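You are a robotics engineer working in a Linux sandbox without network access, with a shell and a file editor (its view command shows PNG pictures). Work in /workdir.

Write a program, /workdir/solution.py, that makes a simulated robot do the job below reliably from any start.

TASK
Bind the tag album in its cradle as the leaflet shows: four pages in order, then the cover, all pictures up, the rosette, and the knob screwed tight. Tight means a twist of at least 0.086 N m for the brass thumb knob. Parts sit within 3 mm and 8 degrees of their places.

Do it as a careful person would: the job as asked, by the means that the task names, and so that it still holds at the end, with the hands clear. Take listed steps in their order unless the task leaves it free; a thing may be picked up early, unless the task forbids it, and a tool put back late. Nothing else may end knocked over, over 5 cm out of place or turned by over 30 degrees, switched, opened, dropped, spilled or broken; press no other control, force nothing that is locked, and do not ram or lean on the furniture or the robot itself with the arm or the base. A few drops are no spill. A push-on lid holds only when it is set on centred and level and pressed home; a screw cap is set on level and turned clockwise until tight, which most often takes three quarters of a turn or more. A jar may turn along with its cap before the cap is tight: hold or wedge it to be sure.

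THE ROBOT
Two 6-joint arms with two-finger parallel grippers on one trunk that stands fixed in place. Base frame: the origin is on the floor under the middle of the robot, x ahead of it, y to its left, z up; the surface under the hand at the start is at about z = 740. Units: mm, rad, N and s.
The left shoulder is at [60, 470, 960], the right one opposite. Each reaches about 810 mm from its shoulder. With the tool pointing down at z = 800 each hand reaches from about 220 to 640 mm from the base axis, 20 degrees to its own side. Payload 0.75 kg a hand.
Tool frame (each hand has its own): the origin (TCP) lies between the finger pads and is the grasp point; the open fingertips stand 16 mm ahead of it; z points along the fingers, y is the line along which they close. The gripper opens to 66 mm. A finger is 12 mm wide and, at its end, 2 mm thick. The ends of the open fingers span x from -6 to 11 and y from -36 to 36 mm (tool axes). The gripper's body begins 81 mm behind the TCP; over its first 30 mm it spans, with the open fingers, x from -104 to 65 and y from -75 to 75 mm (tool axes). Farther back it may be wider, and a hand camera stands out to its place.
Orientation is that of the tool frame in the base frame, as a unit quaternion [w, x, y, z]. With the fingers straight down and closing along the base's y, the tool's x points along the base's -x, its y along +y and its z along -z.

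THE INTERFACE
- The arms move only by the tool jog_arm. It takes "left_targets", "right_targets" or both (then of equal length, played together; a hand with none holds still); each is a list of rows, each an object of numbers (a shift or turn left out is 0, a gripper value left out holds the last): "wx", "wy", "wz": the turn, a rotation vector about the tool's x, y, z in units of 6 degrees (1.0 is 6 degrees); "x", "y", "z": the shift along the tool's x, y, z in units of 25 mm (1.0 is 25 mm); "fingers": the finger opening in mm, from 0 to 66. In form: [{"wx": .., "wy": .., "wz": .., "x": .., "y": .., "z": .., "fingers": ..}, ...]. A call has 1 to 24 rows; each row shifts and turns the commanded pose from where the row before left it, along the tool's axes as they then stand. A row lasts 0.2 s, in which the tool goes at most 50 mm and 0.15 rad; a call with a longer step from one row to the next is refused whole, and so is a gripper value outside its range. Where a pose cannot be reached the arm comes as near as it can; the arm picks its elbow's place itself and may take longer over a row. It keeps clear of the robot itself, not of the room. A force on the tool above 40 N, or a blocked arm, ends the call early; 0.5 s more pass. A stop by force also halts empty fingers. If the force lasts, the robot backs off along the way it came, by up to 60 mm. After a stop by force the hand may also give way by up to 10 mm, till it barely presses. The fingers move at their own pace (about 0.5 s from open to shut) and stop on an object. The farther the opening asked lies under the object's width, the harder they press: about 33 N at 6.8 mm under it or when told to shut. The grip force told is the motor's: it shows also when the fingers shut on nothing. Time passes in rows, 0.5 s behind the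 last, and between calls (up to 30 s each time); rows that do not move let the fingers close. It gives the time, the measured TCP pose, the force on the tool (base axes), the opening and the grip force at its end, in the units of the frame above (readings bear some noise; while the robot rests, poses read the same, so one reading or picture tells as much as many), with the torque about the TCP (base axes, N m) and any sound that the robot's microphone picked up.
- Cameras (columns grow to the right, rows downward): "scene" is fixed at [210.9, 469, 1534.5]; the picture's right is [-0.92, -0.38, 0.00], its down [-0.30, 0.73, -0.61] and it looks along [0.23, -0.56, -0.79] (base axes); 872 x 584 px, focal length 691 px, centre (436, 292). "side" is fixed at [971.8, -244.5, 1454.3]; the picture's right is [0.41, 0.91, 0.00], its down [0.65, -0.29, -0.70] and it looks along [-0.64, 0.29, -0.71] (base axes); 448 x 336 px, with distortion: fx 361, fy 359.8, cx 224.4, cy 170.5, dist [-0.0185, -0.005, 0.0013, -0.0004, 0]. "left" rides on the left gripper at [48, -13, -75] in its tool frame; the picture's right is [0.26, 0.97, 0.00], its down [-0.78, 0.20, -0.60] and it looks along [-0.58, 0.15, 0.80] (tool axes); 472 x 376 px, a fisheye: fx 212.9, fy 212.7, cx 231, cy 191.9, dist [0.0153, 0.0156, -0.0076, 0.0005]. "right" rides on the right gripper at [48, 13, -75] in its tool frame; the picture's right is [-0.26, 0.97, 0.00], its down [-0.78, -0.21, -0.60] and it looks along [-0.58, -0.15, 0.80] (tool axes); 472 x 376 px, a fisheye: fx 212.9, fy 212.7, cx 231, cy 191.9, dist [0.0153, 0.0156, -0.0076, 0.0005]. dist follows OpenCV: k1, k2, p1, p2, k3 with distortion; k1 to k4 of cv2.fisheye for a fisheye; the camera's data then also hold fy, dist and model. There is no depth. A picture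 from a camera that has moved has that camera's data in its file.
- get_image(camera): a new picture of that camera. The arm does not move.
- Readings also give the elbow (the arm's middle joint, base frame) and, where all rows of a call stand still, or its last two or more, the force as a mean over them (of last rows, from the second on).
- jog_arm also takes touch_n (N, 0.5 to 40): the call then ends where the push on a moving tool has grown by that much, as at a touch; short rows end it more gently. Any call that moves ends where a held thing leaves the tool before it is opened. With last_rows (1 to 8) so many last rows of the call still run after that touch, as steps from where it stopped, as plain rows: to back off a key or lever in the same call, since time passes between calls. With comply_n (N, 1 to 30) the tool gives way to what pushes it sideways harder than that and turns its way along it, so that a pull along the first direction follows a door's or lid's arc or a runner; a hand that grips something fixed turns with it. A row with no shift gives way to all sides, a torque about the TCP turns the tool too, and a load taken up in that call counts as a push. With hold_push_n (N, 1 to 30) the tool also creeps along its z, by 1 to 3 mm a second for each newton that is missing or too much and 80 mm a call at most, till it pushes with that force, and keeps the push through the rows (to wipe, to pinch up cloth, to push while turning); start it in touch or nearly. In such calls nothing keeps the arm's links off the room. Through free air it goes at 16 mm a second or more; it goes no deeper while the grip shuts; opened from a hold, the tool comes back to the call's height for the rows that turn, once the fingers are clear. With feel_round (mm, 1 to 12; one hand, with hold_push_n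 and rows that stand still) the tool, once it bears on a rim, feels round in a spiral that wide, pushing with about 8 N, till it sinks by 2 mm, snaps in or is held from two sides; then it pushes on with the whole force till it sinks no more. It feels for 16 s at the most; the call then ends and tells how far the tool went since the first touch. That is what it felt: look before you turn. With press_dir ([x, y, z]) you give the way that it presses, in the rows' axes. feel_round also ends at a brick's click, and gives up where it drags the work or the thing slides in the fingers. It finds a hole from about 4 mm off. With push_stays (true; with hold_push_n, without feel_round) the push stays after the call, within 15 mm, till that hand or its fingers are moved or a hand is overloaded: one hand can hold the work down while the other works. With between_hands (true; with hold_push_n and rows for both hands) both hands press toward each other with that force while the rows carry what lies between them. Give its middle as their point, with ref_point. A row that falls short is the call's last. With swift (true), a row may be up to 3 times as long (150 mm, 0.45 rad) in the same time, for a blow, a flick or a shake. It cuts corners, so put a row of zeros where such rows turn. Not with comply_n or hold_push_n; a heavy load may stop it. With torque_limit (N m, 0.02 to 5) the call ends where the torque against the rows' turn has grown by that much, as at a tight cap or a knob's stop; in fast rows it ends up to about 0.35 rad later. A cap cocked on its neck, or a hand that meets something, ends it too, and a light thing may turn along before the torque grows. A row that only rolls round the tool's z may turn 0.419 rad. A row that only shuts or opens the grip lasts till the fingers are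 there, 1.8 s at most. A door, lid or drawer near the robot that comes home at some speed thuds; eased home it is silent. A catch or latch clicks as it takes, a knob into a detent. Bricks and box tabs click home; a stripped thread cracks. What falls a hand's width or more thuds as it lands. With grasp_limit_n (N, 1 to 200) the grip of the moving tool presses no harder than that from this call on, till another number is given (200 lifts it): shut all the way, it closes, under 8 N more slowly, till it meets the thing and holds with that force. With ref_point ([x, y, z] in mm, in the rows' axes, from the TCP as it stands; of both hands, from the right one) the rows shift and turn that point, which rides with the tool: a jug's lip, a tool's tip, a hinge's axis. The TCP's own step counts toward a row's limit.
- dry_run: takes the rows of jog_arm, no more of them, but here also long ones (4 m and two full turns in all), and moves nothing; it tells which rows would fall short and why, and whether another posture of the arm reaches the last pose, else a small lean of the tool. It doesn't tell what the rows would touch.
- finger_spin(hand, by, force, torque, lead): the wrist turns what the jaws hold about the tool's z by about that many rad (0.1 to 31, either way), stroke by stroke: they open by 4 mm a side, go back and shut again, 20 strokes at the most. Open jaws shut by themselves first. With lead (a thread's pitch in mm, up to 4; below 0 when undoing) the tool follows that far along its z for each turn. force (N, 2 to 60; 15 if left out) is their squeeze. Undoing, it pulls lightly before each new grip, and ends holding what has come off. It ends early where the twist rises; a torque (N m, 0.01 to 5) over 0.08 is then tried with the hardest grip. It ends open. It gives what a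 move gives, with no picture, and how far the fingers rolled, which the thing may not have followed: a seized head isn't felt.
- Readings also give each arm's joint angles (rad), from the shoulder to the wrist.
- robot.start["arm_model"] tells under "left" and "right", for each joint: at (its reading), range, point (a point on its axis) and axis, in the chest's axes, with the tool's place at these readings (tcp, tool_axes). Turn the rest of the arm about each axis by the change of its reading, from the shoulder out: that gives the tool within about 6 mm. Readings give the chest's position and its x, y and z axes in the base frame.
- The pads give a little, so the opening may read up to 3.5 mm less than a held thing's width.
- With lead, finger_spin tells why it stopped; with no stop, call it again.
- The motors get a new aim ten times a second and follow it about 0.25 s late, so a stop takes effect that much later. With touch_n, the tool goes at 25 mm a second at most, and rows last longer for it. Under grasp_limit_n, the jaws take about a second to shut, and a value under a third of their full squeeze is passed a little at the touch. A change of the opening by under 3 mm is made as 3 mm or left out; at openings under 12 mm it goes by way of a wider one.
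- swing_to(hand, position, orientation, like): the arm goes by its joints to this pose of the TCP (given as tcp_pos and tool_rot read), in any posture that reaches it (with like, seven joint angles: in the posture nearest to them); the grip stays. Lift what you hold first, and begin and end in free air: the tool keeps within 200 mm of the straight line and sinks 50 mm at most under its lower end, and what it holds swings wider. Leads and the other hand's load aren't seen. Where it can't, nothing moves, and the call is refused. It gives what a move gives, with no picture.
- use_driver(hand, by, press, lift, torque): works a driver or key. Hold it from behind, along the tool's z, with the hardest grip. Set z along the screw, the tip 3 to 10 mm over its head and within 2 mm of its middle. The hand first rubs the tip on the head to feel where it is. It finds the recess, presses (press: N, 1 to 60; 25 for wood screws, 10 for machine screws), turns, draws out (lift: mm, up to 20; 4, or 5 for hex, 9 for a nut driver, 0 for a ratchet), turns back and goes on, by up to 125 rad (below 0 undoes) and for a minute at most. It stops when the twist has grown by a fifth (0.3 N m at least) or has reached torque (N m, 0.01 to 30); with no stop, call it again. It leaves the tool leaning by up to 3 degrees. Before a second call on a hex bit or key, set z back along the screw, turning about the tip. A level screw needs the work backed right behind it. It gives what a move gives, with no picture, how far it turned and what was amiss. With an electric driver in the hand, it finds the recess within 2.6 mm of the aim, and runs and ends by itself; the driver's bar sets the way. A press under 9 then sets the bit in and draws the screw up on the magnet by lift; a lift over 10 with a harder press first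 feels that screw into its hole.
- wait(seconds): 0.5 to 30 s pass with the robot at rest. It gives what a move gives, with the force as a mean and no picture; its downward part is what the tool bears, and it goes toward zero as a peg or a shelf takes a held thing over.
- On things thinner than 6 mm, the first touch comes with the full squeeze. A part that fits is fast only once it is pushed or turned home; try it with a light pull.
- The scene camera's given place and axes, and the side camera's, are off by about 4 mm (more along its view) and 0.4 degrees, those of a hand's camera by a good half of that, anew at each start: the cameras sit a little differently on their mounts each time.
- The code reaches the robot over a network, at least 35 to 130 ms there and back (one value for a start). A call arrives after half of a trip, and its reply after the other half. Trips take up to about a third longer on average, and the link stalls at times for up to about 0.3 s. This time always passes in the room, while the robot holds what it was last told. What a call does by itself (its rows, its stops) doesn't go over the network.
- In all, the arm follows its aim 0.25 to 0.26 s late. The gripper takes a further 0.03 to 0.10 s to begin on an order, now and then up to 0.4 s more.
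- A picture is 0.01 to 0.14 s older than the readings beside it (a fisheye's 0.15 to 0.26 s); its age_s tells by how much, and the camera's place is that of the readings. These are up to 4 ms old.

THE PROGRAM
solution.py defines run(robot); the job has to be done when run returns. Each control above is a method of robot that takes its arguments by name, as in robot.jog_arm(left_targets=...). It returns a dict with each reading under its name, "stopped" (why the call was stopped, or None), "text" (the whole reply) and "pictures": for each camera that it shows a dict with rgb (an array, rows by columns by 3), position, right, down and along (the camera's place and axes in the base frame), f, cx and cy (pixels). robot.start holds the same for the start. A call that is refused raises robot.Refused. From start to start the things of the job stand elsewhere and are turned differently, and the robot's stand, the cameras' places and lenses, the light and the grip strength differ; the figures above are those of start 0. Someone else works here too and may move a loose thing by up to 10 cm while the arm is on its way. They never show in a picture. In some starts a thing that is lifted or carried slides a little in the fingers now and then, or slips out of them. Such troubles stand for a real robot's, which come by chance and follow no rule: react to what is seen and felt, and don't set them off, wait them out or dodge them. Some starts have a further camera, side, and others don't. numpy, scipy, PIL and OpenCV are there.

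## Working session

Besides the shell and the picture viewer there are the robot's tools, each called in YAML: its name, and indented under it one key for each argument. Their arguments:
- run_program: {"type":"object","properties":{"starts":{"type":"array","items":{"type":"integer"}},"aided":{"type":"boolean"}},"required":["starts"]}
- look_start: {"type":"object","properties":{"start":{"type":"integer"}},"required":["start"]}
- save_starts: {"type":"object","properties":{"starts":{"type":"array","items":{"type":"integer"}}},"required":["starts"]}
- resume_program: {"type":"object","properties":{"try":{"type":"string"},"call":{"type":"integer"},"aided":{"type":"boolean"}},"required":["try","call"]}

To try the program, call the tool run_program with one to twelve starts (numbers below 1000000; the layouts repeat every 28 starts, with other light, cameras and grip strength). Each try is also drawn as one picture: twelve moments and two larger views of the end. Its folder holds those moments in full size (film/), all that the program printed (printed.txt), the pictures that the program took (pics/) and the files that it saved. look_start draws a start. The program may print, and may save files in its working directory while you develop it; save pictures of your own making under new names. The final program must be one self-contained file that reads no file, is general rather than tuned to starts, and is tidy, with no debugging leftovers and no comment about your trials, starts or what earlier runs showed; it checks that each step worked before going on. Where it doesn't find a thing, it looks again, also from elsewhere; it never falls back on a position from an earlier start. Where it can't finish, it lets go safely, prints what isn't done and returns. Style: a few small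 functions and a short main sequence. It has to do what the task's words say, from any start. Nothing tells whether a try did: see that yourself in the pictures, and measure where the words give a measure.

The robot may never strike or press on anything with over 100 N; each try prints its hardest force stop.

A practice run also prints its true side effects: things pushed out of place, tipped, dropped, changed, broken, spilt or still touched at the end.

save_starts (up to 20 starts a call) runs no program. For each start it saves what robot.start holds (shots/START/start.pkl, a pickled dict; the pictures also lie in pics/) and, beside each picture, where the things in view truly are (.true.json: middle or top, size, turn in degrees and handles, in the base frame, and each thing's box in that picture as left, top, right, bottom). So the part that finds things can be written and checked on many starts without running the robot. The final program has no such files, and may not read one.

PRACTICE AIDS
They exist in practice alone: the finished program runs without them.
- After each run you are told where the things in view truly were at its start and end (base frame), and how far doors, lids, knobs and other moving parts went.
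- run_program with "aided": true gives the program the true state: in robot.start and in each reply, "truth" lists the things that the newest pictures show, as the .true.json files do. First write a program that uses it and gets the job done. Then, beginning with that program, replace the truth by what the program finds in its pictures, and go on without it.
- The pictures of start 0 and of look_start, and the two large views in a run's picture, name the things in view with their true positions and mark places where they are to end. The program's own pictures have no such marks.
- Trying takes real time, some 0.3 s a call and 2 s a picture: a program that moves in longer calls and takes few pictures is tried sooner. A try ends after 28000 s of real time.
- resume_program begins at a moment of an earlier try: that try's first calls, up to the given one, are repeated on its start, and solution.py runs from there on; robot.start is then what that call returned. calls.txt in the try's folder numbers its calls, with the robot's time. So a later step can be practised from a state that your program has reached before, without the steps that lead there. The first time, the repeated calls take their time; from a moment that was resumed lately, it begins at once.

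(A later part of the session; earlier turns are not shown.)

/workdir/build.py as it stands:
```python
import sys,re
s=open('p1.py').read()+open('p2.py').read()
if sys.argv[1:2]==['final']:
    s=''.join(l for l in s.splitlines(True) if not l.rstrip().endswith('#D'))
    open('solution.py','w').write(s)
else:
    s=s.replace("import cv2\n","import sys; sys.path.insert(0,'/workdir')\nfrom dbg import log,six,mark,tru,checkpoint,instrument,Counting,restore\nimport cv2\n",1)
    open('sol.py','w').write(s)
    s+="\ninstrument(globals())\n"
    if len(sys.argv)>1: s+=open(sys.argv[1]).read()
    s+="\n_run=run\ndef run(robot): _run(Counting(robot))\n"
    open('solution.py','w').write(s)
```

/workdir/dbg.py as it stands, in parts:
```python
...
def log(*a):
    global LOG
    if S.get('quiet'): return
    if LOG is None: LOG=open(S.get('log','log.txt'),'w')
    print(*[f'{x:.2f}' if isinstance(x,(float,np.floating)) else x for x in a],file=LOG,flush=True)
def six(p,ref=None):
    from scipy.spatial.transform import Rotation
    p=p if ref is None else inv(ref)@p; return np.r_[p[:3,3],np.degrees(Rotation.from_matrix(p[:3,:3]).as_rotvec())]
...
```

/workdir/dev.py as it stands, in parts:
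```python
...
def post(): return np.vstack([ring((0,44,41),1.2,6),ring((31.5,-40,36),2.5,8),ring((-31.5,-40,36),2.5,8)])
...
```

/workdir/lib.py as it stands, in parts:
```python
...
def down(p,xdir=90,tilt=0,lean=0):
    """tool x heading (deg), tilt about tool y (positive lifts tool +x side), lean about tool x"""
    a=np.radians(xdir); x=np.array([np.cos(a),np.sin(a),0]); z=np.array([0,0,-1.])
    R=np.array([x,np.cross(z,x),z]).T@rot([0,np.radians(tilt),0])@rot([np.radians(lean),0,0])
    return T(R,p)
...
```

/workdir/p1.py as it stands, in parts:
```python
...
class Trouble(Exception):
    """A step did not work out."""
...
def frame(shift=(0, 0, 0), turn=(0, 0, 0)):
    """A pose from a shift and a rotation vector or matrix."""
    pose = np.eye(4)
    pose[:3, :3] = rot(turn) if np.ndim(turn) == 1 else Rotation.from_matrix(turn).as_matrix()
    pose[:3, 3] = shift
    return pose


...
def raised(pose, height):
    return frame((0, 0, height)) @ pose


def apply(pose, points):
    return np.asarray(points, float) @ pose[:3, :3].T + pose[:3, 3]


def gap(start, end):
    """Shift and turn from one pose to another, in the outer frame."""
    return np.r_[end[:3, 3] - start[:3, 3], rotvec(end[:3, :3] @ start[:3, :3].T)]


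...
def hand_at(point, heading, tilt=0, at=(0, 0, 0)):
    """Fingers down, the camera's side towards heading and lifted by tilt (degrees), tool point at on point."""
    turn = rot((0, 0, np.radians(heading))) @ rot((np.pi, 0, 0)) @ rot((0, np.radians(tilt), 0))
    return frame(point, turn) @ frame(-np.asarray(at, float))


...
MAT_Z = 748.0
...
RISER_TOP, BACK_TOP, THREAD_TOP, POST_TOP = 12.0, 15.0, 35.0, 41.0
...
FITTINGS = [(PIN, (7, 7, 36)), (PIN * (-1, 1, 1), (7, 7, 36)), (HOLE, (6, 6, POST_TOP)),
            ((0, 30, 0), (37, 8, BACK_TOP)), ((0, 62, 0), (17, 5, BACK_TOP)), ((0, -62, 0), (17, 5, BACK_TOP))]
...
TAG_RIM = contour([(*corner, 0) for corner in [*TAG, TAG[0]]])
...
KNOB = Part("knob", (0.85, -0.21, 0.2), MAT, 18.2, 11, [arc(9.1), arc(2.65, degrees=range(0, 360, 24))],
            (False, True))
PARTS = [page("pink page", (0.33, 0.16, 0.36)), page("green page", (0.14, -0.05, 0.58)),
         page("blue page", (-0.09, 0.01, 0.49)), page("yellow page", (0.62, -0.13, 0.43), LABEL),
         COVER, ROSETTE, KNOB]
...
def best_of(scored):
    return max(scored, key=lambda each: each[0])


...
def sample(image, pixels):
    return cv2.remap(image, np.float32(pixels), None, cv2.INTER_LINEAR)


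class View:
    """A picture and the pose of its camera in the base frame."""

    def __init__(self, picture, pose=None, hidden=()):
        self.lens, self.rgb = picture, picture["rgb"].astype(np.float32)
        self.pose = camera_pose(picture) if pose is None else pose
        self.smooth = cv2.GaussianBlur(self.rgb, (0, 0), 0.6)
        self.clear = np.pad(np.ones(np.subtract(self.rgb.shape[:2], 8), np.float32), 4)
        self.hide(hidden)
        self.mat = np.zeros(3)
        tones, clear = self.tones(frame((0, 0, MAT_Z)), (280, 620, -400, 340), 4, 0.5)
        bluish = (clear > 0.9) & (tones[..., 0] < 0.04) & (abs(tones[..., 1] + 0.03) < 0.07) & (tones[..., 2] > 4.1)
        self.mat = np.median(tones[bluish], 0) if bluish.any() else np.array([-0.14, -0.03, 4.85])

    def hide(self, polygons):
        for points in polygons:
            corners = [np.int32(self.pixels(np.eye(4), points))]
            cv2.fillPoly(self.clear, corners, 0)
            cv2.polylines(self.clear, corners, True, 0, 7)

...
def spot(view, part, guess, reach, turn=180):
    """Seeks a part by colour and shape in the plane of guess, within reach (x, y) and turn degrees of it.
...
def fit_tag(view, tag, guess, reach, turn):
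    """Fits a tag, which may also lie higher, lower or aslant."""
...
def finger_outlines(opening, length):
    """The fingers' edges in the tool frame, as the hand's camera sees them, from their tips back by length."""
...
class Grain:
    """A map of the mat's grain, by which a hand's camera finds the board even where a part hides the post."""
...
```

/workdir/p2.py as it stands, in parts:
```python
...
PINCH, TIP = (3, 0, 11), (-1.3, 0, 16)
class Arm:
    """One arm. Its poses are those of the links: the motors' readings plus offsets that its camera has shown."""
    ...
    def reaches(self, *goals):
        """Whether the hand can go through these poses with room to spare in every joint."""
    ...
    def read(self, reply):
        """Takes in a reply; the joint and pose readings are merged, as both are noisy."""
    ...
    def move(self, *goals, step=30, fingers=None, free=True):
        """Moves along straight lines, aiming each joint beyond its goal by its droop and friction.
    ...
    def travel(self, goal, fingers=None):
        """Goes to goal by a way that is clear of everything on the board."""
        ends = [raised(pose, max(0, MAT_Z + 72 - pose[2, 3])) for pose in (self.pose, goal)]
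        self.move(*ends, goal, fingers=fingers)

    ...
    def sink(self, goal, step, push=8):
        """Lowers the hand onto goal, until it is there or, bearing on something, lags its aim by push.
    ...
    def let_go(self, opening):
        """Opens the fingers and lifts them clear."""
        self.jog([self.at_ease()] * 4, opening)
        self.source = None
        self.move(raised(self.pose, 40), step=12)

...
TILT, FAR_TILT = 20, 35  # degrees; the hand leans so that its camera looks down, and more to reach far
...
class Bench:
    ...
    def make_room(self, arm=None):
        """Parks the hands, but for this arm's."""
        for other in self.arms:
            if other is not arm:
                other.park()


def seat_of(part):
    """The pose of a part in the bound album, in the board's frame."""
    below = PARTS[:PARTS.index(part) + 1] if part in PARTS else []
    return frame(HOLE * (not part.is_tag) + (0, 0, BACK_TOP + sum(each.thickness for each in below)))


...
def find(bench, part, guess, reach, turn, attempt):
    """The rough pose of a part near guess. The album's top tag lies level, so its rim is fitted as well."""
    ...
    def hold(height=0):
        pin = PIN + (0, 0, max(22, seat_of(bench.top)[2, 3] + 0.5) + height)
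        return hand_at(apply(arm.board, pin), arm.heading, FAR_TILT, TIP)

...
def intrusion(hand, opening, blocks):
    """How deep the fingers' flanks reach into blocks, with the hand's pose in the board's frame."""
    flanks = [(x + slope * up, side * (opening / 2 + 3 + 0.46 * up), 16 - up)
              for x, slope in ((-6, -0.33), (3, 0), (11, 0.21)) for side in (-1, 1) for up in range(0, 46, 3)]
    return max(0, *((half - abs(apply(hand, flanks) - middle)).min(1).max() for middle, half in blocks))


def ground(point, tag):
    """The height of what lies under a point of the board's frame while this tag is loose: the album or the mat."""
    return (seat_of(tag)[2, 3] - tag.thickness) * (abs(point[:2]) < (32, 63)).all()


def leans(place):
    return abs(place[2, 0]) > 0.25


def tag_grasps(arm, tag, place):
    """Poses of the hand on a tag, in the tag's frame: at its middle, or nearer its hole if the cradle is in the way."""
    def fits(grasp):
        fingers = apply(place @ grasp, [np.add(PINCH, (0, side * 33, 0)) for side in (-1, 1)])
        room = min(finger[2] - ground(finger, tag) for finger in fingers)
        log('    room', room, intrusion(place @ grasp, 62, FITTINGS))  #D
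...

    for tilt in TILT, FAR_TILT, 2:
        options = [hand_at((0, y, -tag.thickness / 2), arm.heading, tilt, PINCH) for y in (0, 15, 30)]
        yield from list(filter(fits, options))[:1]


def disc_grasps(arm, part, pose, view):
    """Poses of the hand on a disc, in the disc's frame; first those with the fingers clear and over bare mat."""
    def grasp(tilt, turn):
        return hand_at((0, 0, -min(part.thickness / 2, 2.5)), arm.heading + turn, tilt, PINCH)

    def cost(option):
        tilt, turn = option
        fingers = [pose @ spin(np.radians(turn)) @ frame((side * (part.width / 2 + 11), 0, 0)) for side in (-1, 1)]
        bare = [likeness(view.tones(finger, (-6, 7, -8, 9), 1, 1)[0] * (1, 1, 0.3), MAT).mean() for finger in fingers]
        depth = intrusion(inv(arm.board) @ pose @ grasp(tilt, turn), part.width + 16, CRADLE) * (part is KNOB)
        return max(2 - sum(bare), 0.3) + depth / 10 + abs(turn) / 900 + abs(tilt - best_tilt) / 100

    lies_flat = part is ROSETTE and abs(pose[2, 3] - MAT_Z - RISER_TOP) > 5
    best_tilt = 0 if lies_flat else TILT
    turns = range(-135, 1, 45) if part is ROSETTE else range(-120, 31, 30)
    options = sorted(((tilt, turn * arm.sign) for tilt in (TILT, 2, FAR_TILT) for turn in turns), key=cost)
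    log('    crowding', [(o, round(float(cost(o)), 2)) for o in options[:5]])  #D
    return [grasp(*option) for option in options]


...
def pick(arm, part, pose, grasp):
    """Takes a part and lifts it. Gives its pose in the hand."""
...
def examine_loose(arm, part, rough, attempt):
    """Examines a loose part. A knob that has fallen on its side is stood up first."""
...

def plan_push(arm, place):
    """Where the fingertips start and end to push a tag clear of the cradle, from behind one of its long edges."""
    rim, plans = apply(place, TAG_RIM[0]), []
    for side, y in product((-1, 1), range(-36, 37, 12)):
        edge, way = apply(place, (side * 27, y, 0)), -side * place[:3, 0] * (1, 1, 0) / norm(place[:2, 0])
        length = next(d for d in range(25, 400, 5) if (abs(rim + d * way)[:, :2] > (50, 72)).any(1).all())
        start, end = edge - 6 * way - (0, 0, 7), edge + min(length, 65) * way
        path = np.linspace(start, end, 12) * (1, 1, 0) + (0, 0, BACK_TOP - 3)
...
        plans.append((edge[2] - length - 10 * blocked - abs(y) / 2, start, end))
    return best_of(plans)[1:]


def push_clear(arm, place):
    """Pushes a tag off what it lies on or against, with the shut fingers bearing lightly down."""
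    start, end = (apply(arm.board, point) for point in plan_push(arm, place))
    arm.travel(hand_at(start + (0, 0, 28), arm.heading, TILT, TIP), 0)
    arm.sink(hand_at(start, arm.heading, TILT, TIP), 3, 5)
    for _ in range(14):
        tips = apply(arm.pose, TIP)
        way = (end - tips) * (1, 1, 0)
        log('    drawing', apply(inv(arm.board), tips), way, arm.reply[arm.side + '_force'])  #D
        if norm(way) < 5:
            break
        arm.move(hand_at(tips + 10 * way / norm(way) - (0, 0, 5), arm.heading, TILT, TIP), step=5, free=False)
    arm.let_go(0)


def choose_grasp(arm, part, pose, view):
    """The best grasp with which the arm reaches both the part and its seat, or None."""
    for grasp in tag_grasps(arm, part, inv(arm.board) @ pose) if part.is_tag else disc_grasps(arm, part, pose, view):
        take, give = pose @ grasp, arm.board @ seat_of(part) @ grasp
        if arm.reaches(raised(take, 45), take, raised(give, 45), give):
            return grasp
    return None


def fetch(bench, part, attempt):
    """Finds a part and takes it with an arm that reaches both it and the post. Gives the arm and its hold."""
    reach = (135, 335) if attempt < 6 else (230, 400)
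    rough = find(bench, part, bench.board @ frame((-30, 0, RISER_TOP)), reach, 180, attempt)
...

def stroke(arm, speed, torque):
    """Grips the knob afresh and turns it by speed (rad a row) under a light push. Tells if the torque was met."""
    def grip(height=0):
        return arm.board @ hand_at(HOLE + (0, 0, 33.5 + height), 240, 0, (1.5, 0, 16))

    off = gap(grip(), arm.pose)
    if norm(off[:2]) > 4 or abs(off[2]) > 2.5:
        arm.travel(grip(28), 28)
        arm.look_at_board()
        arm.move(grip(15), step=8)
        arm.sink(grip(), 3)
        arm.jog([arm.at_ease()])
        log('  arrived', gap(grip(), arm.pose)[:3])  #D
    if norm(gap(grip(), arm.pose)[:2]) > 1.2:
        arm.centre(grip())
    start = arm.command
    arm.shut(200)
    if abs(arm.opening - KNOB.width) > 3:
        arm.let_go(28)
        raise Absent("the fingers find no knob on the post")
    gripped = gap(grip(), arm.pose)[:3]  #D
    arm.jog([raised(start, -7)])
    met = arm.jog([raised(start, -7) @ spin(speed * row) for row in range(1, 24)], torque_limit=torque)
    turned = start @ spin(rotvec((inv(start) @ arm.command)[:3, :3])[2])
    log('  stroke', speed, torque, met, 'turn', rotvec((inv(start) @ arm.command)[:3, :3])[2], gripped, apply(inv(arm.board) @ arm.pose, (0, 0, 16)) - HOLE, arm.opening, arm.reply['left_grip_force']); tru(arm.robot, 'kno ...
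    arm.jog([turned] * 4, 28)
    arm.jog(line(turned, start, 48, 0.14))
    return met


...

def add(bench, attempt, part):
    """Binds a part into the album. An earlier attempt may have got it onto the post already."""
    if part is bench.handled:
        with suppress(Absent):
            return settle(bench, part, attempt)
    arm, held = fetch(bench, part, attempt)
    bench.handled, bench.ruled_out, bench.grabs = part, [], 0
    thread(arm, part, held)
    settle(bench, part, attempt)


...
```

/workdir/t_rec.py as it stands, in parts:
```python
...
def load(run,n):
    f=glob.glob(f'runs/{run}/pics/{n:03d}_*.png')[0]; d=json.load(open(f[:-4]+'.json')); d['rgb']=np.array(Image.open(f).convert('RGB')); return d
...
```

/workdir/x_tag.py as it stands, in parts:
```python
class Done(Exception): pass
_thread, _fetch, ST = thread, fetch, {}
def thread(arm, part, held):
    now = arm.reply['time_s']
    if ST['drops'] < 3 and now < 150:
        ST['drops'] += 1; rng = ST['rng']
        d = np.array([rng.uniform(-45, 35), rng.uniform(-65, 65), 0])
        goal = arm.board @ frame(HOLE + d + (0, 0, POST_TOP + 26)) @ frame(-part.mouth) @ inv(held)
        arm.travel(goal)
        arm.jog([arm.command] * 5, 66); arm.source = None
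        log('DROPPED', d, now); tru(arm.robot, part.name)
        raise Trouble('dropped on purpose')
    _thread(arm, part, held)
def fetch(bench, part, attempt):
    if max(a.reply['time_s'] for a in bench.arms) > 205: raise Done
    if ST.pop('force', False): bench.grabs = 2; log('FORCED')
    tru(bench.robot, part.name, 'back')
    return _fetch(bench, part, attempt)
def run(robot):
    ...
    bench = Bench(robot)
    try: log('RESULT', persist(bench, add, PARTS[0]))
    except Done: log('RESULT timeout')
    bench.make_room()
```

View /workdir/v/b.png

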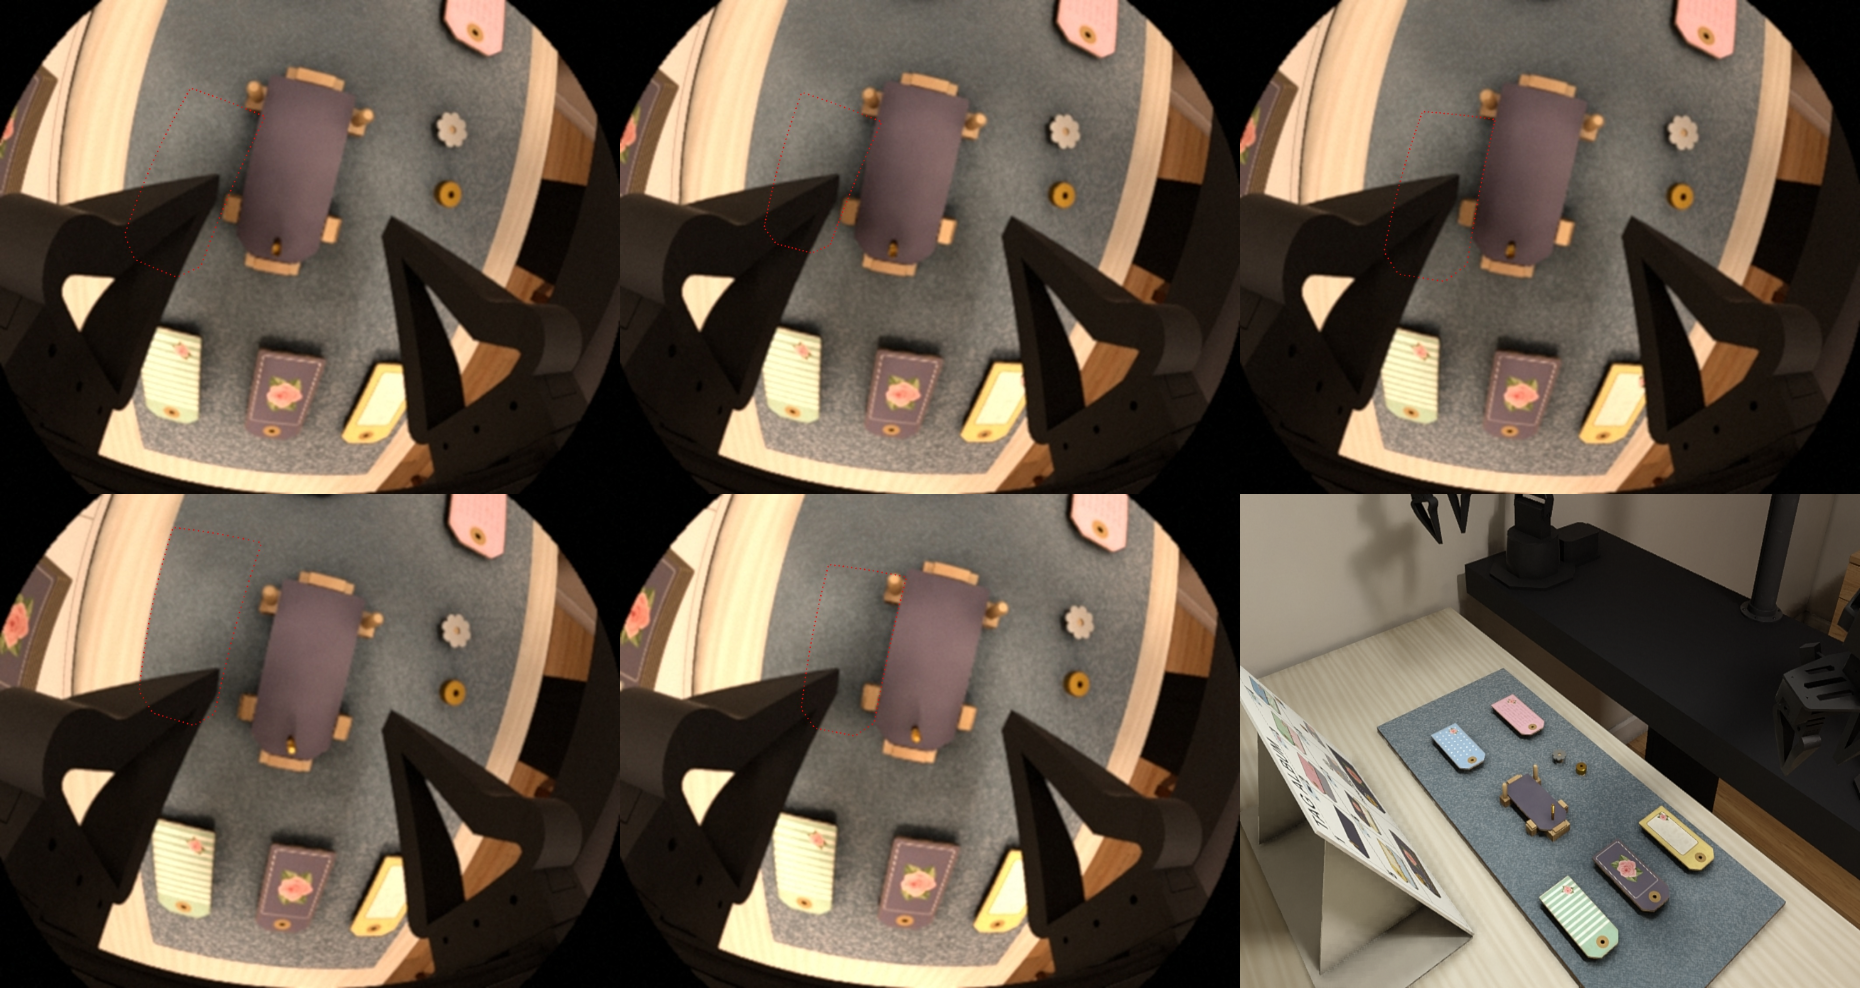

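```bash
cd /workdir; python3 - <<'E'
a=open('p1.py').read(); b=open('p2.py').read()
def sub(s,old,new):
    assert s.count(old)==1,(s.count(old),old); return s.replace(old,new)
def between(s,a,z,new):
    i=s.index(a); j=s.index(z,i); return s[:i]+new+s[j:]
a=between(a,"        self.mat = np.zeros(3)\n","    def hide(",'''        self.mat = np.zeros(3)
        tones, clear = self.tones(frame((0, 0, MAT_Z)), (280, 620, -400, 340), 4, 0.5)
        self.mat = mat_tone(tones[(clear > 0.9) & (tones[..., 2] > 4.1)])

''')
a=sub(a,"class View:\n",'''def mat_tone(tones):
    """The mat's tone among those seen on the table: it is the coolest common one, whatever the light."""
    tones = tones[abs(tones[:, 1] + 0.03) < 0.07]
    if not len(tones):
        return np.array([-0.14, -0.03, 4.85])
    return np.median(tones[tones[:, 0] < max(0.04, np.percentile(tones[:, 0], 20) + 0.1)], 0)


class View:
''')
b=between(b,'def tag_grasps(','def disc_grasps(','''def tag_grasps(arm, tag, place, grabs):
    """Poses of the hand on a tag, in the tag's frame: at its middle, unless that is blocked or has failed."""
    def fits(grasp):
        fingers = apply(place @ grasp, [np.add(PINCH, (0, side * 33, 0)) for side in (-1, 1)])
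        room = min(finger[2] - ground(finger, tag) for finger in fingers)
        return room > (2 if leans(place) else -6) and intrusion(place @ grasp, 62, FITTINGS) < 1

    points = [(0, y, -tag.thickness / 2) for y in np.roll((0, 15, -12, 30, 40), -grabs)]
    options = ([hand_at(point, arm.heading, tilt, PINCH) for point in points] for tilt in (TILT, FAR_TILT, 2))
    return [grasp for row in options for grasp in list(filter(fits, row))[:1]]


''')
b=between(b,'def plan_push(','def add(' if 0 else 'def stroke(','''def plan_push(arm, place):
    """Where the fingertips start and end to push a tag from behind a long edge, the upper one if it leans.

    It is pushed clear of the cradle, or, if it slopes into the cradle, just down into it.
    """
    rim, plans = apply(place, TAG_RIM[0]), []
    for side, y in product([np.sign(place[2, 0])] if leans(place) else (-1, 1), range(-36, 37, 12)):
        edge, way = apply(place, (side * 27, y, 0)), -side * place[:3, 0] * (1, 1, 0) / norm(place[:2, 0])
        length = next(d for d in range(25, 400, 5) if (abs(rim + d * way)[:, :2] > (50, 72)).any(1).all())
        inwards = leans(place) and way[0] * place[0, 3] < 0
        start, end = edge - 6 * way - (0, 0, 7), edge + (20 if inwards else min(length, 65)) * way
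        path = np.linspace(start, end, 12) * (1, 1, 0) + (0, 0, BACK_TOP - 3)
        blocked = max(intrusion(hand_at(point, arm.heading, TILT, TIP), 0, FITTINGS) for point in path)
        plans.append((-length - 10 * blocked - abs(y) / 2, start, end))
    return best_of(plans)[1:]


def push_clear(arm, place):
    """Pushes a tag off what it lies on or against, with the shut fingers bearing lightly down."""
    start, end = (apply(arm.board, point) for point in plan_push(arm, place))
    arm.travel(hand_at(start + (0, 0, 28), arm.heading, TILT, TIP), 0)
    arm.sink(hand_at(start, arm.heading, TILT, TIP), 3, 5)
    for _ in range(10):
        tips = apply(arm.pose, TIP)
        way = (end - tips) * (1, 1, 0)
        log('    drawing', apply(inv(arm.board), tips), way, arm.reply[arm.side + '_force'])  #D
        if way @ (end - start) < 5 * norm(end - start):
            break
        arm.move(hand_at(tips + 14 * way / norm(way) - (0, 0, 5), arm.heading, TILT, TIP), step=5, free=False)
    arm.let_go(0)


def can_carry(arm, part, pose, grasp):
    """Whether the arm reaches both the part and its seat with this grasp."""
    take, give = pose @ grasp, arm.board @ seat_of(part) @ grasp
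    return arm.reaches(raised(take, 45), take, raised(give, 45), give)


def fetch(bench, part, attempt):
    """Finds a part and takes it with an arm that reaches both it and the post. Gives the arm and its hold."""
    reach = (135, 335) if attempt < 6 else (230, 400)
    rough = find(bench, part, bench.board @ frame((-30, 0, RISER_TOP)), reach, 180, attempt)
    places = rough[:2, 3], (bench.board @ seat_of(part))[:2, 3]
    arms = sorted(bench.arms, key=lambda arm: max(norm(place - arm.points[0, :2]) for place in places))
    for arm in arms:
        bench.make_room(arm)
        bench.ruled_out.append(rough)
        pose, view = examine_loose(arm, part, rough, attempt)
        bench.ruled_out.pop()
        place = inv(arm.board) @ pose
        if part is KNOB and norm(gap(seat_of(part), place)[:3]) < 7:
            raise Trouble("the knob is on its thread already")
        awkward = part.is_tag and (leans(place) or (abs(place[:2, 3]) < (80, 125)).all())
        grasps = tag_grasps(arm, part, place, bench.grabs) if part.is_tag else disc_grasps(arm, part, pose, view)
        log('  lies', arm.side, six(place), 'grasps', [round(apply(g, PINCH)[1]) for g in grasps[:3]], 'grabs', bench.grabs)  #D
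        if awkward and bench.grabs > 1:
            grasps = []
        for grasp in grasps:
            if can_carry(arm, part, pose, grasp):
                bench.grabs += 1
                return arm, pick(arm, part, pose, grasp)
        if awkward and (not grasps or arm is arms[-1]):
            bench.grabs = 0
            push_clear(arm, place)
            raise Trouble(f"the {part.name} could not be gripped where it lay, so it has been pushed aside")
    raise Trouble(f"no hand reaches the {part.name}")


''')
open('p1.py','w').write(a); open('p2.py','w').write(b)
E
python3 build.py final && awk 'length>120' solution.py; cp solution.py final_c.py; cat > t_mat.py <<'E'
import pickle,glob,random,numpy as np, final_c as S, final_b as B
from dataclasses import replace
from dbg import six
np.set_printoptions(precision=2)
for n in (1,2,4,5):
    d=pickle.load(open(f'runs/038_start206/v{n:03d}.pkl','rb'))
    for M in (B,S):
        v=M.View(d['pic'],d['pose'],[M.apply(d['tool'],p) for p,_ in M.finger_outlines(d['opening'],80)])
        sc,r=M.spot(v,M.BACK,d['board']@M.seat_of(M.BACK),55,15); sh,p=M.fit_tag(v,M.BACK,r,15,18)
        print(n,M.__name__,v.mat,round(sc,2),round(sh,2),six(p,d['board']), 'grain',M.Grain(v,p@np.linalg.inv(M.seat_of(M.BACK))).mat.mean().round(2))
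random.seed(0); fs=random.sample(glob.glob('runs/0[23]*/v*.pkl'),350); D=[]
for f in fs:
    d=pickle.load(open(f,'rb')); h=[S.apply(d['tool'],p) for p,_ in S.finger_outlines(d['opening'],80)]
    m0,m1=B.View(d['pic'],d['pose'],h).mat,S.View(d['pic'],d['pose'],h).mat; D.append((abs(m0-m1).max(),f,m0,m1))
D.sort(key=lambda x:-x[0]); print('changed',sum(x[0]>0.005 for x in D))
for x in D[:10]: print(round(x[0],2),*x[1:])
D=[]
for f in glob.glob('shots/*/start.pkl'):
    st=pickle.load(open(f,'rb'))
    for c in ('scene','side'):
        if c in st['pictures']: D.append((abs(B.View(st['pictures'][c]).mat-S.View(st['pictures'][c]).mat).max().round(3),f,c))
print(len(D),sorted(D)[-4:])
class R: pass
r=R(); r.start=pickle.load(open('shots/0/start.pkl','rb')); a=S.Arm(r,'left'); a.board=S.WORK_PLACE
for s in ((-100,190,12,0,0,0),(32.6,21.1,17.5,0,0,-1),(-2.3,-57.4,17,0,0,-7),(11.6,-25.7,29.3,.8,-25.7,2),(-17.5,-45.4,30.9,0,31,.6),(-15.7,-57.9,27.8,18.4,18.2,-3),(-41.3,40.5,14.6,-2.5,-27,-11),(-33.5,21.1,17.7,0,0,-3)):
    p=S.frame(s[:3],np.radians(s[3:])); print(s,[round(S.apply(g,S.PINCH)[1]) for g in S.tag_grasps(a,S.PARTS[0],p,0)],np.round(S.plan_push(a,p)).tolist())
E
python3 t_mat.py
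```

```text
1 final_b [-0.14 -0.03  4.85] 0.13 0.16 [ 65.23  24.28  18.59  14.66  -2.82 -10.27] grain 0.0
1 final_c [ 0.16 -0.01  4.79] 0.83 0.97 [ 3.14  6.72 15.87 -1.22  0.81  1.25] grain 0.41
2 final_b [-0.14 -0.03  4.85] 0.14 0.2 [ 66.39  25.68   1.61 -16.7  -14.99 -10.86] grain 0.0
2 final_c [ 0.16 -0.01  4.78] 0.82 0.92 [ 3.18  6.47 15.7  -0.04 -0.09  1.36] grain 0.43
4 final_b [-0.14 -0.03  4.85] 0.13 0.4 [68.95 -7.64 34.4  -9.21  2.21 -4.04] grain 0.0
4 final_c [ 0.16 -0.01  4.76] 0.83 0.97 [-4.9   4.1  16.16 -0.22  1.42  1.09] grain 0.43
5 final_b [-0.14 -0.03  4.85] 0.12 0.42 [49.7   7.32  3.6  -0.78  0.22  1.02] grain 0.0
5 final_c [ 0.16 -0.01  4.87] 0.83 0.98 [-4.87  3.65 16.02 -0.72  2.22  1.29] grain 0.42
changed 24
0.54 runs/023_start13/v064.pkl [-0.14 -0.03  4.85] [ 0.08 -0.    4.31]
0.3 runs/038_start206/v009.pkl [-0.14 -0.03  4.85] [ 0.16 -0.01  4.82]
0.3 runs/038_start206/v016.pkl [-0.14 -0.03  4.85] [ 0.16 -0.01  4.76]
0.23 runs/023_start13/v047.pkl [-0.03 -0.01  5.16] [ 0.15 -0.02  5.39]
0.1 runs/037_start2/v006.pkl [ 0.03 -0.01  4.93] [ 0.07 -0.    5.02]
0.08 runs/037_start2/v009.pkl [ 0.03 -0.01  4.86] [ 0.07 -0.    4.94]
0.06 runs/023_start5/v084.pkl [ 0.03 -0.01  4.7 ] [ 0.05 -0.01  4.76]
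0.05 runs/020_start5/v087.pkl [ 0.03 -0.01  4.64] [ 0.05 -0.01  4.7 ]
0.05 runs/037_start2/v015.pkl [ 0.02 -0.01  4.9 ] [ 0.05 -0.01  4.85]
0.05 runs/021_start2/v015.pkl [ 0.02 -0.01  4.9 ] [ 0.05 -0.01  4.86]
40 [(np.float64(0.0), 'shots/8/start.pkl', 'side'), (np.float64(0.0), 'shots/9/start.pkl', 'scene'), (np.float64(0.002), 'shots/7/start.pkl', 'scene'), (np.float64(0.002), 'shots/9/start.pkl', 'side')]
(-100, 190, 12, 0, 0, 0) [0, 0, 0] [[-133.0, 190.0, 5.0], [-102.0, 190.0, 12.0]]
(32.6, 21.1, 17.5, 0, 0, -1) [-12, -12, -12] [[-1.0, 10.0, 10.0], [55.0, 9.0, 18.0]]
(-2.3, -57.4, 17, 0, 0, -7) [-12, 0, -12] [[-38.0, -77.0, 10.0], [32.0, -86.0, 17.0]]
(11.6, -25.7, 29.3, 0.8, -25.7, 2) [] [[41.0, -13.0, 34.0], [15.0, -14.0, 41.0]]
(-17.5, -45.4, 30.9, 0, 31, 0.6) [] [[-47.0, -22.0, 38.0], [-21.0, -21.0, 45.0]]
(-15.7, -57.9, 27.8, 18.4, 18.2, -3) [40, 40, 15] [[-50.0, -81.0, 22.0], [-24.0, -81.0, 29.0]]
(-41.3, 40.5, 14.6, -2.5, -27, -11) [] [[-19.0, -1.0, 20.0], [-64.0, 8.0, 27.0]]
(-33.5, 21.1, 17.7, 0, 0, -3) [-12, -12, -12] [[-1.0, 7.0, 11.0], [-57.0, 10.0, 18.0]]
```

```bash
cd /workdir; sed -i 's/now < 150/now < 135/; s/> 205: raise Done/> 190: raise Done/' x_tag.py; python3 build.py x_tag.py; python3 -c "import solution"
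```

```text
(no output)
```

run_program:
  starts: [10,38,94,122,150,178,206,234,262,290,318,346]
  aided: true

```text
start 10: the program ran to its end; ended at 174 s after 132 calls; force stops 0; side effects: none; picture: runs/039_start10/film.png
truly, at the start (base frame, mm): pink tag page middle [339.0, -155.0, 759.0], turned -90.0 degrees; green tag page middle [514.0, 225.0, 759.0], turned -90.0 degrees; blue tag page middle [474.0, -155.0, 759.0], turned -90.0 degrees; yellow tag page middle [314.0, 225.0, 759.0], turned -90.0 degrees; album front cover middle [414.0, 225.0, 759.0], turned -90.0 degrees; rosette washer middle [344.0, -25.0, 759.0], turned -90.0 degrees; brass thumb knob middle [331.0, 20.0, 753.0], turned 150.0 degrees; album back cover middle [444.0, 35.0, 774.0], turned -90.0 degrees; album project board middle [414.0, 35.0, 762.0], turned -90.0 degrees
truly, at the end (base frame, mm): pink tag page middle [444.0, 36.0, 764.0], turned -90.0 degrees; green tag page middle [514.0, 225.0, 759.0], turned -90.0 degrees; blue tag page middle [474.0, -155.0, 759.0], turned -90.0 degrees; yellow tag page middle [314.0, 225.0, 759.0], turned -90.0 degrees; album front cover middle [414.0, 225.0, 759.0], turned -90.0 degrees; rosette washer middle [344.0, -25.0, 759.0], turned -90.0 degrees; brass thumb knob middle [331.0, 20.0, 753.0], turned 150.0 degrees; album back cover middle [444.0, 35.0, 774.0], turned -90.0 degrees
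Trouble: dropped on purpose
Trouble: dropped on purpose

start 38: the program ran to its end; ended at 213 s after 164 calls; force stops 0; side effects: none; picture: runs/039_start38/film.png
truly, at the start (base frame, mm): pink tag page middle [339.0, -155.0, 759.0], turned -90.0 degrees; green tag page middle [514.0, 225.0, 759.0], turned -90.0 degrees; blue tag page middle [474.0, -155.0, 759.0], turned -90.0 degrees; yellow tag page middle [314.0, 225.0, 759.0], turned -90.0 degrees; album front cover middle [414.0, 225.0, 759.0], turned -90.0 degrees; rosette washer middle [344.0, -25.0, 759.0], turned -90.0 degrees; brass thumb knob middle [331.0, 20.0, 753.0], turned 150.0 degrees; album back cover middle [444.0, 35.0, 774.0], turned -90.0 degrees; album project board middle [414.0, 35.0, 762.0], turned -90.0 degrees; album leaflet middle [733.0, -64.0, 873.0], turned -89.0 degrees
truly, at the end (base frame, mm): pink tag page middle [444.0, 35.0, 764.0], turned -89.0 degrees; green tag page middle [514.0, 225.0, 759.0], turned -90.0 degrees; blue tag page middle [474.0, -155.0, 759.0], turned -90.0 degrees; yellow tag page middle [314.0, 225.0, 759.0], turned -90.0 degrees; album front cover middle [414.0, 225.0, 759.0], turned -90.0 degrees; rosette washer middle [344.0, -25.0, 759.0], turned -90.0 degrees; brass thumb knob middle [331.0, 20.0, 753.0], turned 150.0 degrees; album back cover middle [444.0, 35.0, 774.0], turned -90.0 degrees; album project board middle [414.0, 35.0, 762.0], turned -90.0 degrees
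Trouble: dropped on purpose
Trouble: dropped on purpose
Trouble: dropped on purpose

start 94: the program ran to its end; ended at 213 s after 158 calls; force stops 0; side effects: none; picture: runs/039_start94/film.png
truly, at the start (base frame, mm): pink tag page middle [339.0, -155.0, 759.0], turned -90.0 degrees; green tag page middle [514.0, 225.0, 759.0], turned -90.0 degrees; blue tag page middle [474.0, -155.0, 759.0], turned -90.0 degrees; yellow tag page middle [314.0, 225.0, 759.0], turned -90.0 degrees; album front cover middle [414.0, 225.0, 759.0], turned -90.0 degrees; rosette washer middle [344.0, -25.0, 759.0], turned -90.0 degrees; brass thumb knob middle [331.0, 20.0, 753.0], turned 150.0 degrees; album back cover middle [444.0, 35.0, 774.0], turned -90.0 degrees; album project board middle [414.0, 35.0, 762.0], turned -90.0 degrees
truly, at the end (base frame, mm): pink tag page middle [444.0, 35.0, 764.0], turned -90.0 degrees; green tag page middle [514.0, 225.0, 759.0], turned -90.0 degrees; blue tag page middle [474.0, -155.0, 759.0], turned -90.0 degrees; yellow tag page middle [314.0, 225.0, 759.0], turned -90.0 degrees; album front cover middle [414.0, 225.0, 759.0], turned -90.0 degrees; rosette washer middle [344.0, -25.0, 759.0], turned -90.0 degrees; brass thumb knob middle [331.0, 20.0, 753.0], turned 150.0 degrees; album back cover middle [444.0, 35.0, 774.0], turned -90.0 degrees; album project board middle [414.0, 35.0, 762.0], turned -90.0 degrees
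Trouble: dropped on purpose
Trouble: dropped on purpose
Trouble: dropped on purpose

start 122: the program ran to its end; ended at 182 s after 131 calls; force stops 0; side effects: none; picture: runs/039_start122/film.png
truly, at the start (base frame, mm): pink tag page middle [339.0, -155.0, 759.0], turned -90.0 degrees; green tag page middle [514.0, 225.0, 759.0], turned -90.0 degrees; blue tag page middle [474.0, -155.0, 759.0], turned -90.0 degrees; yellow tag page middle [314.0, 225.0, 759.0], turned -90.0 degrees; album front cover middle [414.0, 225.0, 759.0], turned -90.0 degrees; rosette washer middle [344.0, -25.0, 759.0], turned -90.0 degrees; brass thumb knob middle [331.0, 20.0, 753.0], turned 150.0 degrees; album back cover middle [444.0, 35.0, 774.0], turned -90.0 degrees; album project board middle [414.0, 35.0, 762.0], turned -90.0 degrees; album leaflet middle [733.0, -64.0, 873.0], turned -89.0 degrees
truly, at the end (base frame, mm): pink tag page middle [444.0, 35.0, 764.0], turned -90.0 degrees; green tag page middle [514.0, 225.0, 759.0], turned -90.0 degrees; blue tag page middle [474.0, -155.0, 759.0], turned -90.0 degrees; yellow tag page middle [314.0, 225.0, 759.0], turned -90.0 degrees; album front cover middle [414.0, 225.0, 759.0], turned -90.0 degrees; rosette washer middle [344.0, -25.0, 759.0], turned -90.0 degrees; brass thumb knob middle [331.0, 20.0, 753.0], turned 150.0 degrees; album back cover middle [444.0, 35.0, 774.0], turned -90.0 degrees; album project board middle [414.0, 35.0, 762.0], turned -90.0 degrees
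Trouble: dropped on purpose
Trouble: the pink page could not be gripped where it lay, so it has been pushed aside

start 150: the program ran to its end; ended at 176 s after 132 calls; force stops 0; side effects: none; picture: runs/039_start150/film.png
truly, at the start (base frame, mm): pink tag page middle [339.0, -155.0, 759.0], turned -90.0 degrees; green tag page middle [514.0, 225.0, 759.0], turned -90.0 degrees; blue tag page middle [474.0, -155.0, 759.0], turned -90.0 degrees; yellow tag page middle [314.0, 225.0, 759.0], turned -90.0 degrees; album front cover middle [414.0, 225.0, 759.0], turned -90.0 degrees; rosette washer middle [344.0, -25.0, 759.0], turned -90.0 degrees; brass thumb knob middle [331.0, 20.0, 753.0], turned 150.0 degrees; album back cover middle [444.0, 35.0, 774.0], turned -90.0 degrees; album project board middle [414.0, 35.0, 762.0], turned -90.0 degrees
truly, at the end (base frame, mm): pink tag page middle [443.0, 35.0, 764.0], turned -90.0 degrees; green tag page middle [514.0, 225.0, 759.0], turned -90.0 degrees; blue tag page middle [474.0, -155.0, 759.0], turned -90.0 degrees; yellow tag page middle [314.0, 225.0, 759.0], turned -90.0 degrees; album front cover middle [414.0, 225.0, 759.0], turned -90.0 degrees; rosette washer middle [344.0, -25.0, 759.0], turned -90.0 degrees; brass thumb knob middle [331.0, 20.0, 753.0], turned 150.0 degrees; album back cover middle [444.0, 35.0, 774.0], turned -90.0 degrees
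Trouble: dropped on purpose
Trouble: dropped on purpose

start 178: the program ran to its end; ended at 207 s after 130 calls; force stops 0; side effects: none; picture: runs/039_start178/film.png
truly, at the start (base frame, mm): pink tag page middle [339.0, -155.0, 759.0], turned -90.0 degrees; green tag page middle [514.0, 225.0, 759.0], turned -90.0 degrees; blue tag page middle [474.0, -155.0, 759.0], turned -90.0 degrees; yellow tag page middle [314.0, 225.0, 759.0], turned -90.0 degrees; album front cover middle [414.0, 225.0, 759.0], turned -90.0 degrees; rosette washer middle [344.0, -25.0, 759.0], turned -90.0 degrees; brass thumb knob middle [331.0, 20.0, 753.0], turned 150.0 degrees; album back cover middle [444.0, 35.0, 774.0], turned -90.0 degrees; album project board middle [414.0, 35.0, 762.0], turned -90.0 degrees
truly, at the end (base frame, mm): pink tag page middle [354.0, 45.0, 749.0], turned -52.0 degrees; green tag page middle [516.0, 223.0, 759.0], turned -90.0 degrees; blue tag page middle [476.0, -157.0, 759.0], turned -90.0 degrees; yellow tag page middle [316.0, 224.0, 759.0], turned -90.0 degrees; album front cover middle [416.0, 223.0, 759.0], turned -90.0 degrees; rosette washer middle [346.0, -26.0, 759.0], turned -90.0 degrees; brass thumb knob middle [331.0, 16.0, 753.0], turned 147.0 degrees; album back cover middle [447.0, 32.0, 774.0], turned -90.0 degrees; album project board middle [417.0, 33.0, 762.0], turned -90.0 degrees
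Trouble: dropped on purpose
Trouble: stopped in row 2 (left hand): the held thing left the tool; the commanded pose is now the measured one
Trouble: the pink page could not be gripped where it lay, so it has been pushed aside
Trouble: the pink page could not be gripped where it lay, so it has been pushed aside

start 206: the program ran to its end; ended at 176 s after 129 calls; force stops 0; side effects: none; picture: runs/039_start206/film.png
truly, at the start (base frame, mm): pink tag page middle [339.0, -155.0, 759.0], turned -90.0 degrees; green tag page middle [514.0, 225.0, 759.0], turned -90.0 degrees; blue tag page middle [474.0, -155.0, 759.0], turned -90.0 degrees; yellow tag page middle [314.0, 225.0, 759.0], turned -90.0 degrees; album front cover middle [414.0, 225.0, 759.0], turned -90.0 degrees; rosette washer middle [344.0, -25.0, 759.0], turned -90.0 degrees; brass thumb knob middle [331.0, 20.0, 753.0], turned 150.0 degrees; album back cover middle [444.0, 35.0, 774.0], turned -90.0 degrees; album project board middle [414.0, 35.0, 762.0], turned -90.0 degrees
truly, at the end (base frame, mm): pink tag page middle [443.0, 34.0, 764.0], turned -90.0 degrees; green tag page middle [514.0, 225.0, 759.0], turned -90.0 degrees; blue tag page middle [474.0, -155.0, 759.0], turned -90.0 degrees; yellow tag page middle [314.0, 225.0, 759.0], turned -90.0 degrees; album front cover middle [414.0, 225.0, 759.0], turned -90.0 degrees; rosette washer middle [344.0, -25.0, 759.0], turned -90.0 degrees; brass thumb knob middle [331.0, 20.0, 753.0], turned 151.0 degrees; album back cover middle [444.0, 34.0, 774.0], turned -90.0 degrees; album project board middle [414.0, 35.0, 762.0], turned -90.0 degrees
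Trouble: dropped on purpose
Trouble: the pink page could not be gripped where it lay, so it has been pushed aside

start 234: the program ran to its end; ended at 201 s after 151 calls; force stops 0; side effects: none; picture: runs/039_start234/film.png
truly, at the start (base frame, mm): pink tag page middle [339.0, -155.0, 759.0], turned -90.0 degrees; green tag page middle [514.0, 225.0, 759.0], turned -90.0 degrees; blue tag page middle [474.0, -155.0, 759.0], turned -90.0 degrees; yellow tag page middle [314.0, 225.0, 759.0], turned -90.0 degrees; album front cover middle [414.0, 225.0, 759.0], turned -90.0 degrees; rosette washer middle [344.0, -25.0, 759.0], turned -90.0 degrees; brass thumb knob middle [331.0, 20.0, 753.0], turned 150.0 degrees; album back cover middle [444.0, 35.0, 774.0], turned -90.0 degrees; album project board middle [414.0, 35.0, 762.0], turned -90.0 degrees
truly, at the end (base frame, mm): pink tag page middle [443.0, 35.0, 764.0], turned -90.0 degrees; green tag page middle [514.0, 225.0, 759.0], turned -90.0 degrees; blue tag page middle [474.0, -155.0, 759.0], turned -90.0 degrees; yellow tag page middle [314.0, 225.0, 759.0], turned -90.0 degrees; album front cover middle [414.0, 225.0, 759.0], turned -90.0 degrees; rosette washer middle [344.0, -25.0, 759.0], turned -90.0 degrees; brass thumb knob middle [331.0, 20.0, 753.0], turned 150.0 degrees; album back cover middle [444.0, 35.0, 774.0], turned -89.0 degrees; album project board middle [414.0, 35.0, 762.0], turned -90.0 degrees
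Trouble: dropped on purpose
Trouble: dropped on purpose
Trouble: dropped on purpose

start 262: the program ran to its end; ended at 228 s after 171 calls; force stops 0; side effects: none; picture: runs/039_start262/film.png
truly, at the start (base frame, mm): pink tag page middle [339.0, -155.0, 759.0], turned -90.0 degrees; green tag page middle [514.0, 225.0, 759.0], turned -90.0 degrees; blue tag page middle [474.0, -155.0, 759.0], turned -90.0 degrees; yellow tag page middle [314.0, 225.0, 759.0], turned -90.0 degrees; album front cover middle [414.0, 225.0, 759.0], turned -90.0 degrees; rosette washer middle [344.0, -25.0, 759.0], turned -90.0 degrees; brass thumb knob middle [331.0, 20.0, 753.0], turned 150.0 degrees; album back cover middle [444.0, 35.0, 774.0], turned -90.0 degrees; album project board middle [414.0, 35.0, 762.0], turned -90.0 degrees
truly, at the end (base frame, mm): pink tag page middle [444.0, 36.0, 764.0], turned -90.0 degrees; green tag page middle [514.0, 225.0, 759.0], turned -90.0 degrees; blue tag page middle [474.0, -155.0, 759.0], turned -90.0 degrees; yellow tag page middle [314.0, 225.0, 759.0], turned -90.0 degrees; album front cover middle [414.0, 225.0, 759.0], turned -90.0 degrees; rosette washer middle [344.0, -25.0, 759.0], turned -90.0 degrees; brass thumb knob middle [331.0, 20.0, 753.0], turned 150.0 degrees; album back cover middle [444.0, 36.0, 774.0], turned -90.0 degrees; album project board middle [414.0, 35.0, 762.0], turned -90.0 degrees
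Trouble: dropped on purpose
Trouble: dropped on purpose
Trouble: dropped on purpose
Trouble: the fingers missed the pink page

start 290: the program ran to its end; ended at 216 s after 158 calls; force stops 0; side effects: none; picture: runs/039_start290/film.png
truly, at the start (base frame, mm): pink tag page middle [339.0, -155.0, 759.0], turned -90.0 degrees; green tag page middle [514.0, 225.0, 759.0], turned -90.0 degrees; blue tag page middle [474.0, -155.0, 759.0], turned -90.0 degrees; yellow tag page middle [314.0, 225.0, 759.0], turned -90.0 degrees; album front cover middle [414.0, 225.0, 759.0], turned -90.0 degrees; rosette washer middle [344.0, -25.0, 759.0], turned -90.0 degrees; brass thumb knob middle [331.0, 20.0, 753.0], turned 150.0 degrees; album back cover middle [444.0, 35.0, 774.0], turned -90.0 degrees; album project board middle [414.0, 35.0, 762.0], turned -90.0 degrees; album leaflet middle [733.0, -64.0, 873.0], turned -89.0 degrees
truly, at the end (base frame, mm): pink tag page middle [444.0, 36.0, 764.0], turned -90.0 degrees; green tag page middle [514.0, 225.0, 759.0], turned -90.0 degrees; blue tag page middle [474.0, -155.0, 759.0], turned -90.0 degrees; yellow tag page middle [314.0, 225.0, 759.0], turned -90.0 degrees; album front cover middle [414.0, 225.0, 759.0], turned -90.0 degrees; rosette washer middle [344.0, -25.0, 759.0], turned -90.0 degrees; brass thumb knob middle [331.0, 20.0, 753.0], turned 150.0 degrees; album back cover middle [444.0, 35.0, 774.0], turned -90.0 degrees; album project board middle [414.0, 35.0, 762.0], turned -90.0 degrees
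Trouble: dropped on purpose
Trouble: dropped on purpose
Trouble: stopped in row 5 (left hand): the held thing left the tool; the commanded pose is now the measured one

start 318: the program ran to its end; ended at 206 s after 158 calls; force stops 0; side effects: none; picture: runs/039_start318/film.png
truly, at the start (base frame, mm): pink tag page middle [339.0, -155.0, 759.0], turned -90.0 degrees; green tag page middle [514.0, 225.0, 759.0], turned -90.0 degrees; blue tag page middle [474.0, -155.0, 759.0], turned -90.0 degrees; yellow tag page middle [314.0, 225.0, 759.0], turned -90.0 degrees; album front cover middle [414.0, 225.0, 759.0], turned -90.0 degrees; rosette washer middle [344.0, -25.0, 759.0], turned -90.0 degrees; brass thumb knob middle [331.0, 20.0, 753.0], turned 150.0 degrees; album back cover middle [444.0, 35.0, 774.0], turned -90.0 degrees; album project board middle [414.0, 35.0, 762.0], turned -90.0 degrees; album leaflet middle [733.0, -64.0, 873.0], turned -89.0 degrees
truly, at the end (base frame, mm): pink tag page middle [441.0, 36.0, 764.0], turned -90.0 degrees; green tag page middle [510.0, 227.0, 759.0], turned -90.0 degrees; blue tag page middle [472.0, -153.0, 759.0], turned -90.0 degrees; yellow tag page middle [310.0, 226.0, 759.0], turned -90.0 degrees; album front cover middle [410.0, 227.0, 759.0], turned -90.0 degrees; rosette washer middle [341.0, -24.0, 759.0], turned -90.0 degrees; brass thumb knob middle [328.0, 21.0, 753.0], turned 151.0 degrees; album back cover middle [441.0, 36.0, 774.0], turned -90.0 degrees
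Trouble: dropped on purpose
Trouble: the pink page could not be gripped where it lay, so it has been pushed aside
Trouble: dropped on purpose

start 346: the program ran to its end; ended at 221 s after 154 calls; force stops 0; side effects: none; picture: runs/039_start346/film.png
truly, at the start (base frame, mm): pink tag page middle [339.0, -155.0, 759.0], turned -90.0 degrees; green tag page middle [514.0, 225.0, 759.0], turned -90.0 degrees; blue tag page middle [474.0, -155.0, 759.0], turned -90.0 degrees; yellow tag page middle [314.0, 225.0, 759.0], turned -90.0 degrees; album front cover middle [414.0, 225.0, 759.0], turned -90.0 degrees; rosette washer middle [344.0, -25.0, 759.0], turned -90.0 degrees; brass thumb knob middle [331.0, 20.0, 753.0], turned 150.0 degrees; album back cover middle [444.0, 35.0, 774.0], turned -90.0 degrees; album project board middle [414.0, 35.0, 762.0], turned -90.0 degrees; album leaflet middle [733.0, -64.0, 873.0], turned -89.0 degrees
truly, at the end (base frame, mm): pink tag page middle [433.0, 17.0, 764.0], turned -91.0 degrees; green tag page middle [505.0, 206.0, 759.0], turned -90.0 degrees; blue tag page middle [463.0, -174.0, 759.0], turned -90.0 degrees; yellow tag page middle [305.0, 207.0, 759.0], turned -90.0 degrees; album front cover middle [406.0, 207.0, 759.0], turned -90.0 degrees; rosette washer middle [333.0, -43.0, 759.0], turned -90.0 degrees; brass thumb knob middle [321.0, 2.0, 753.0], turned 150.0 degrees
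Trouble: dropped on purpose
Trouble: the pink page could not be gripped where it lay, so it has been pushed aside
```

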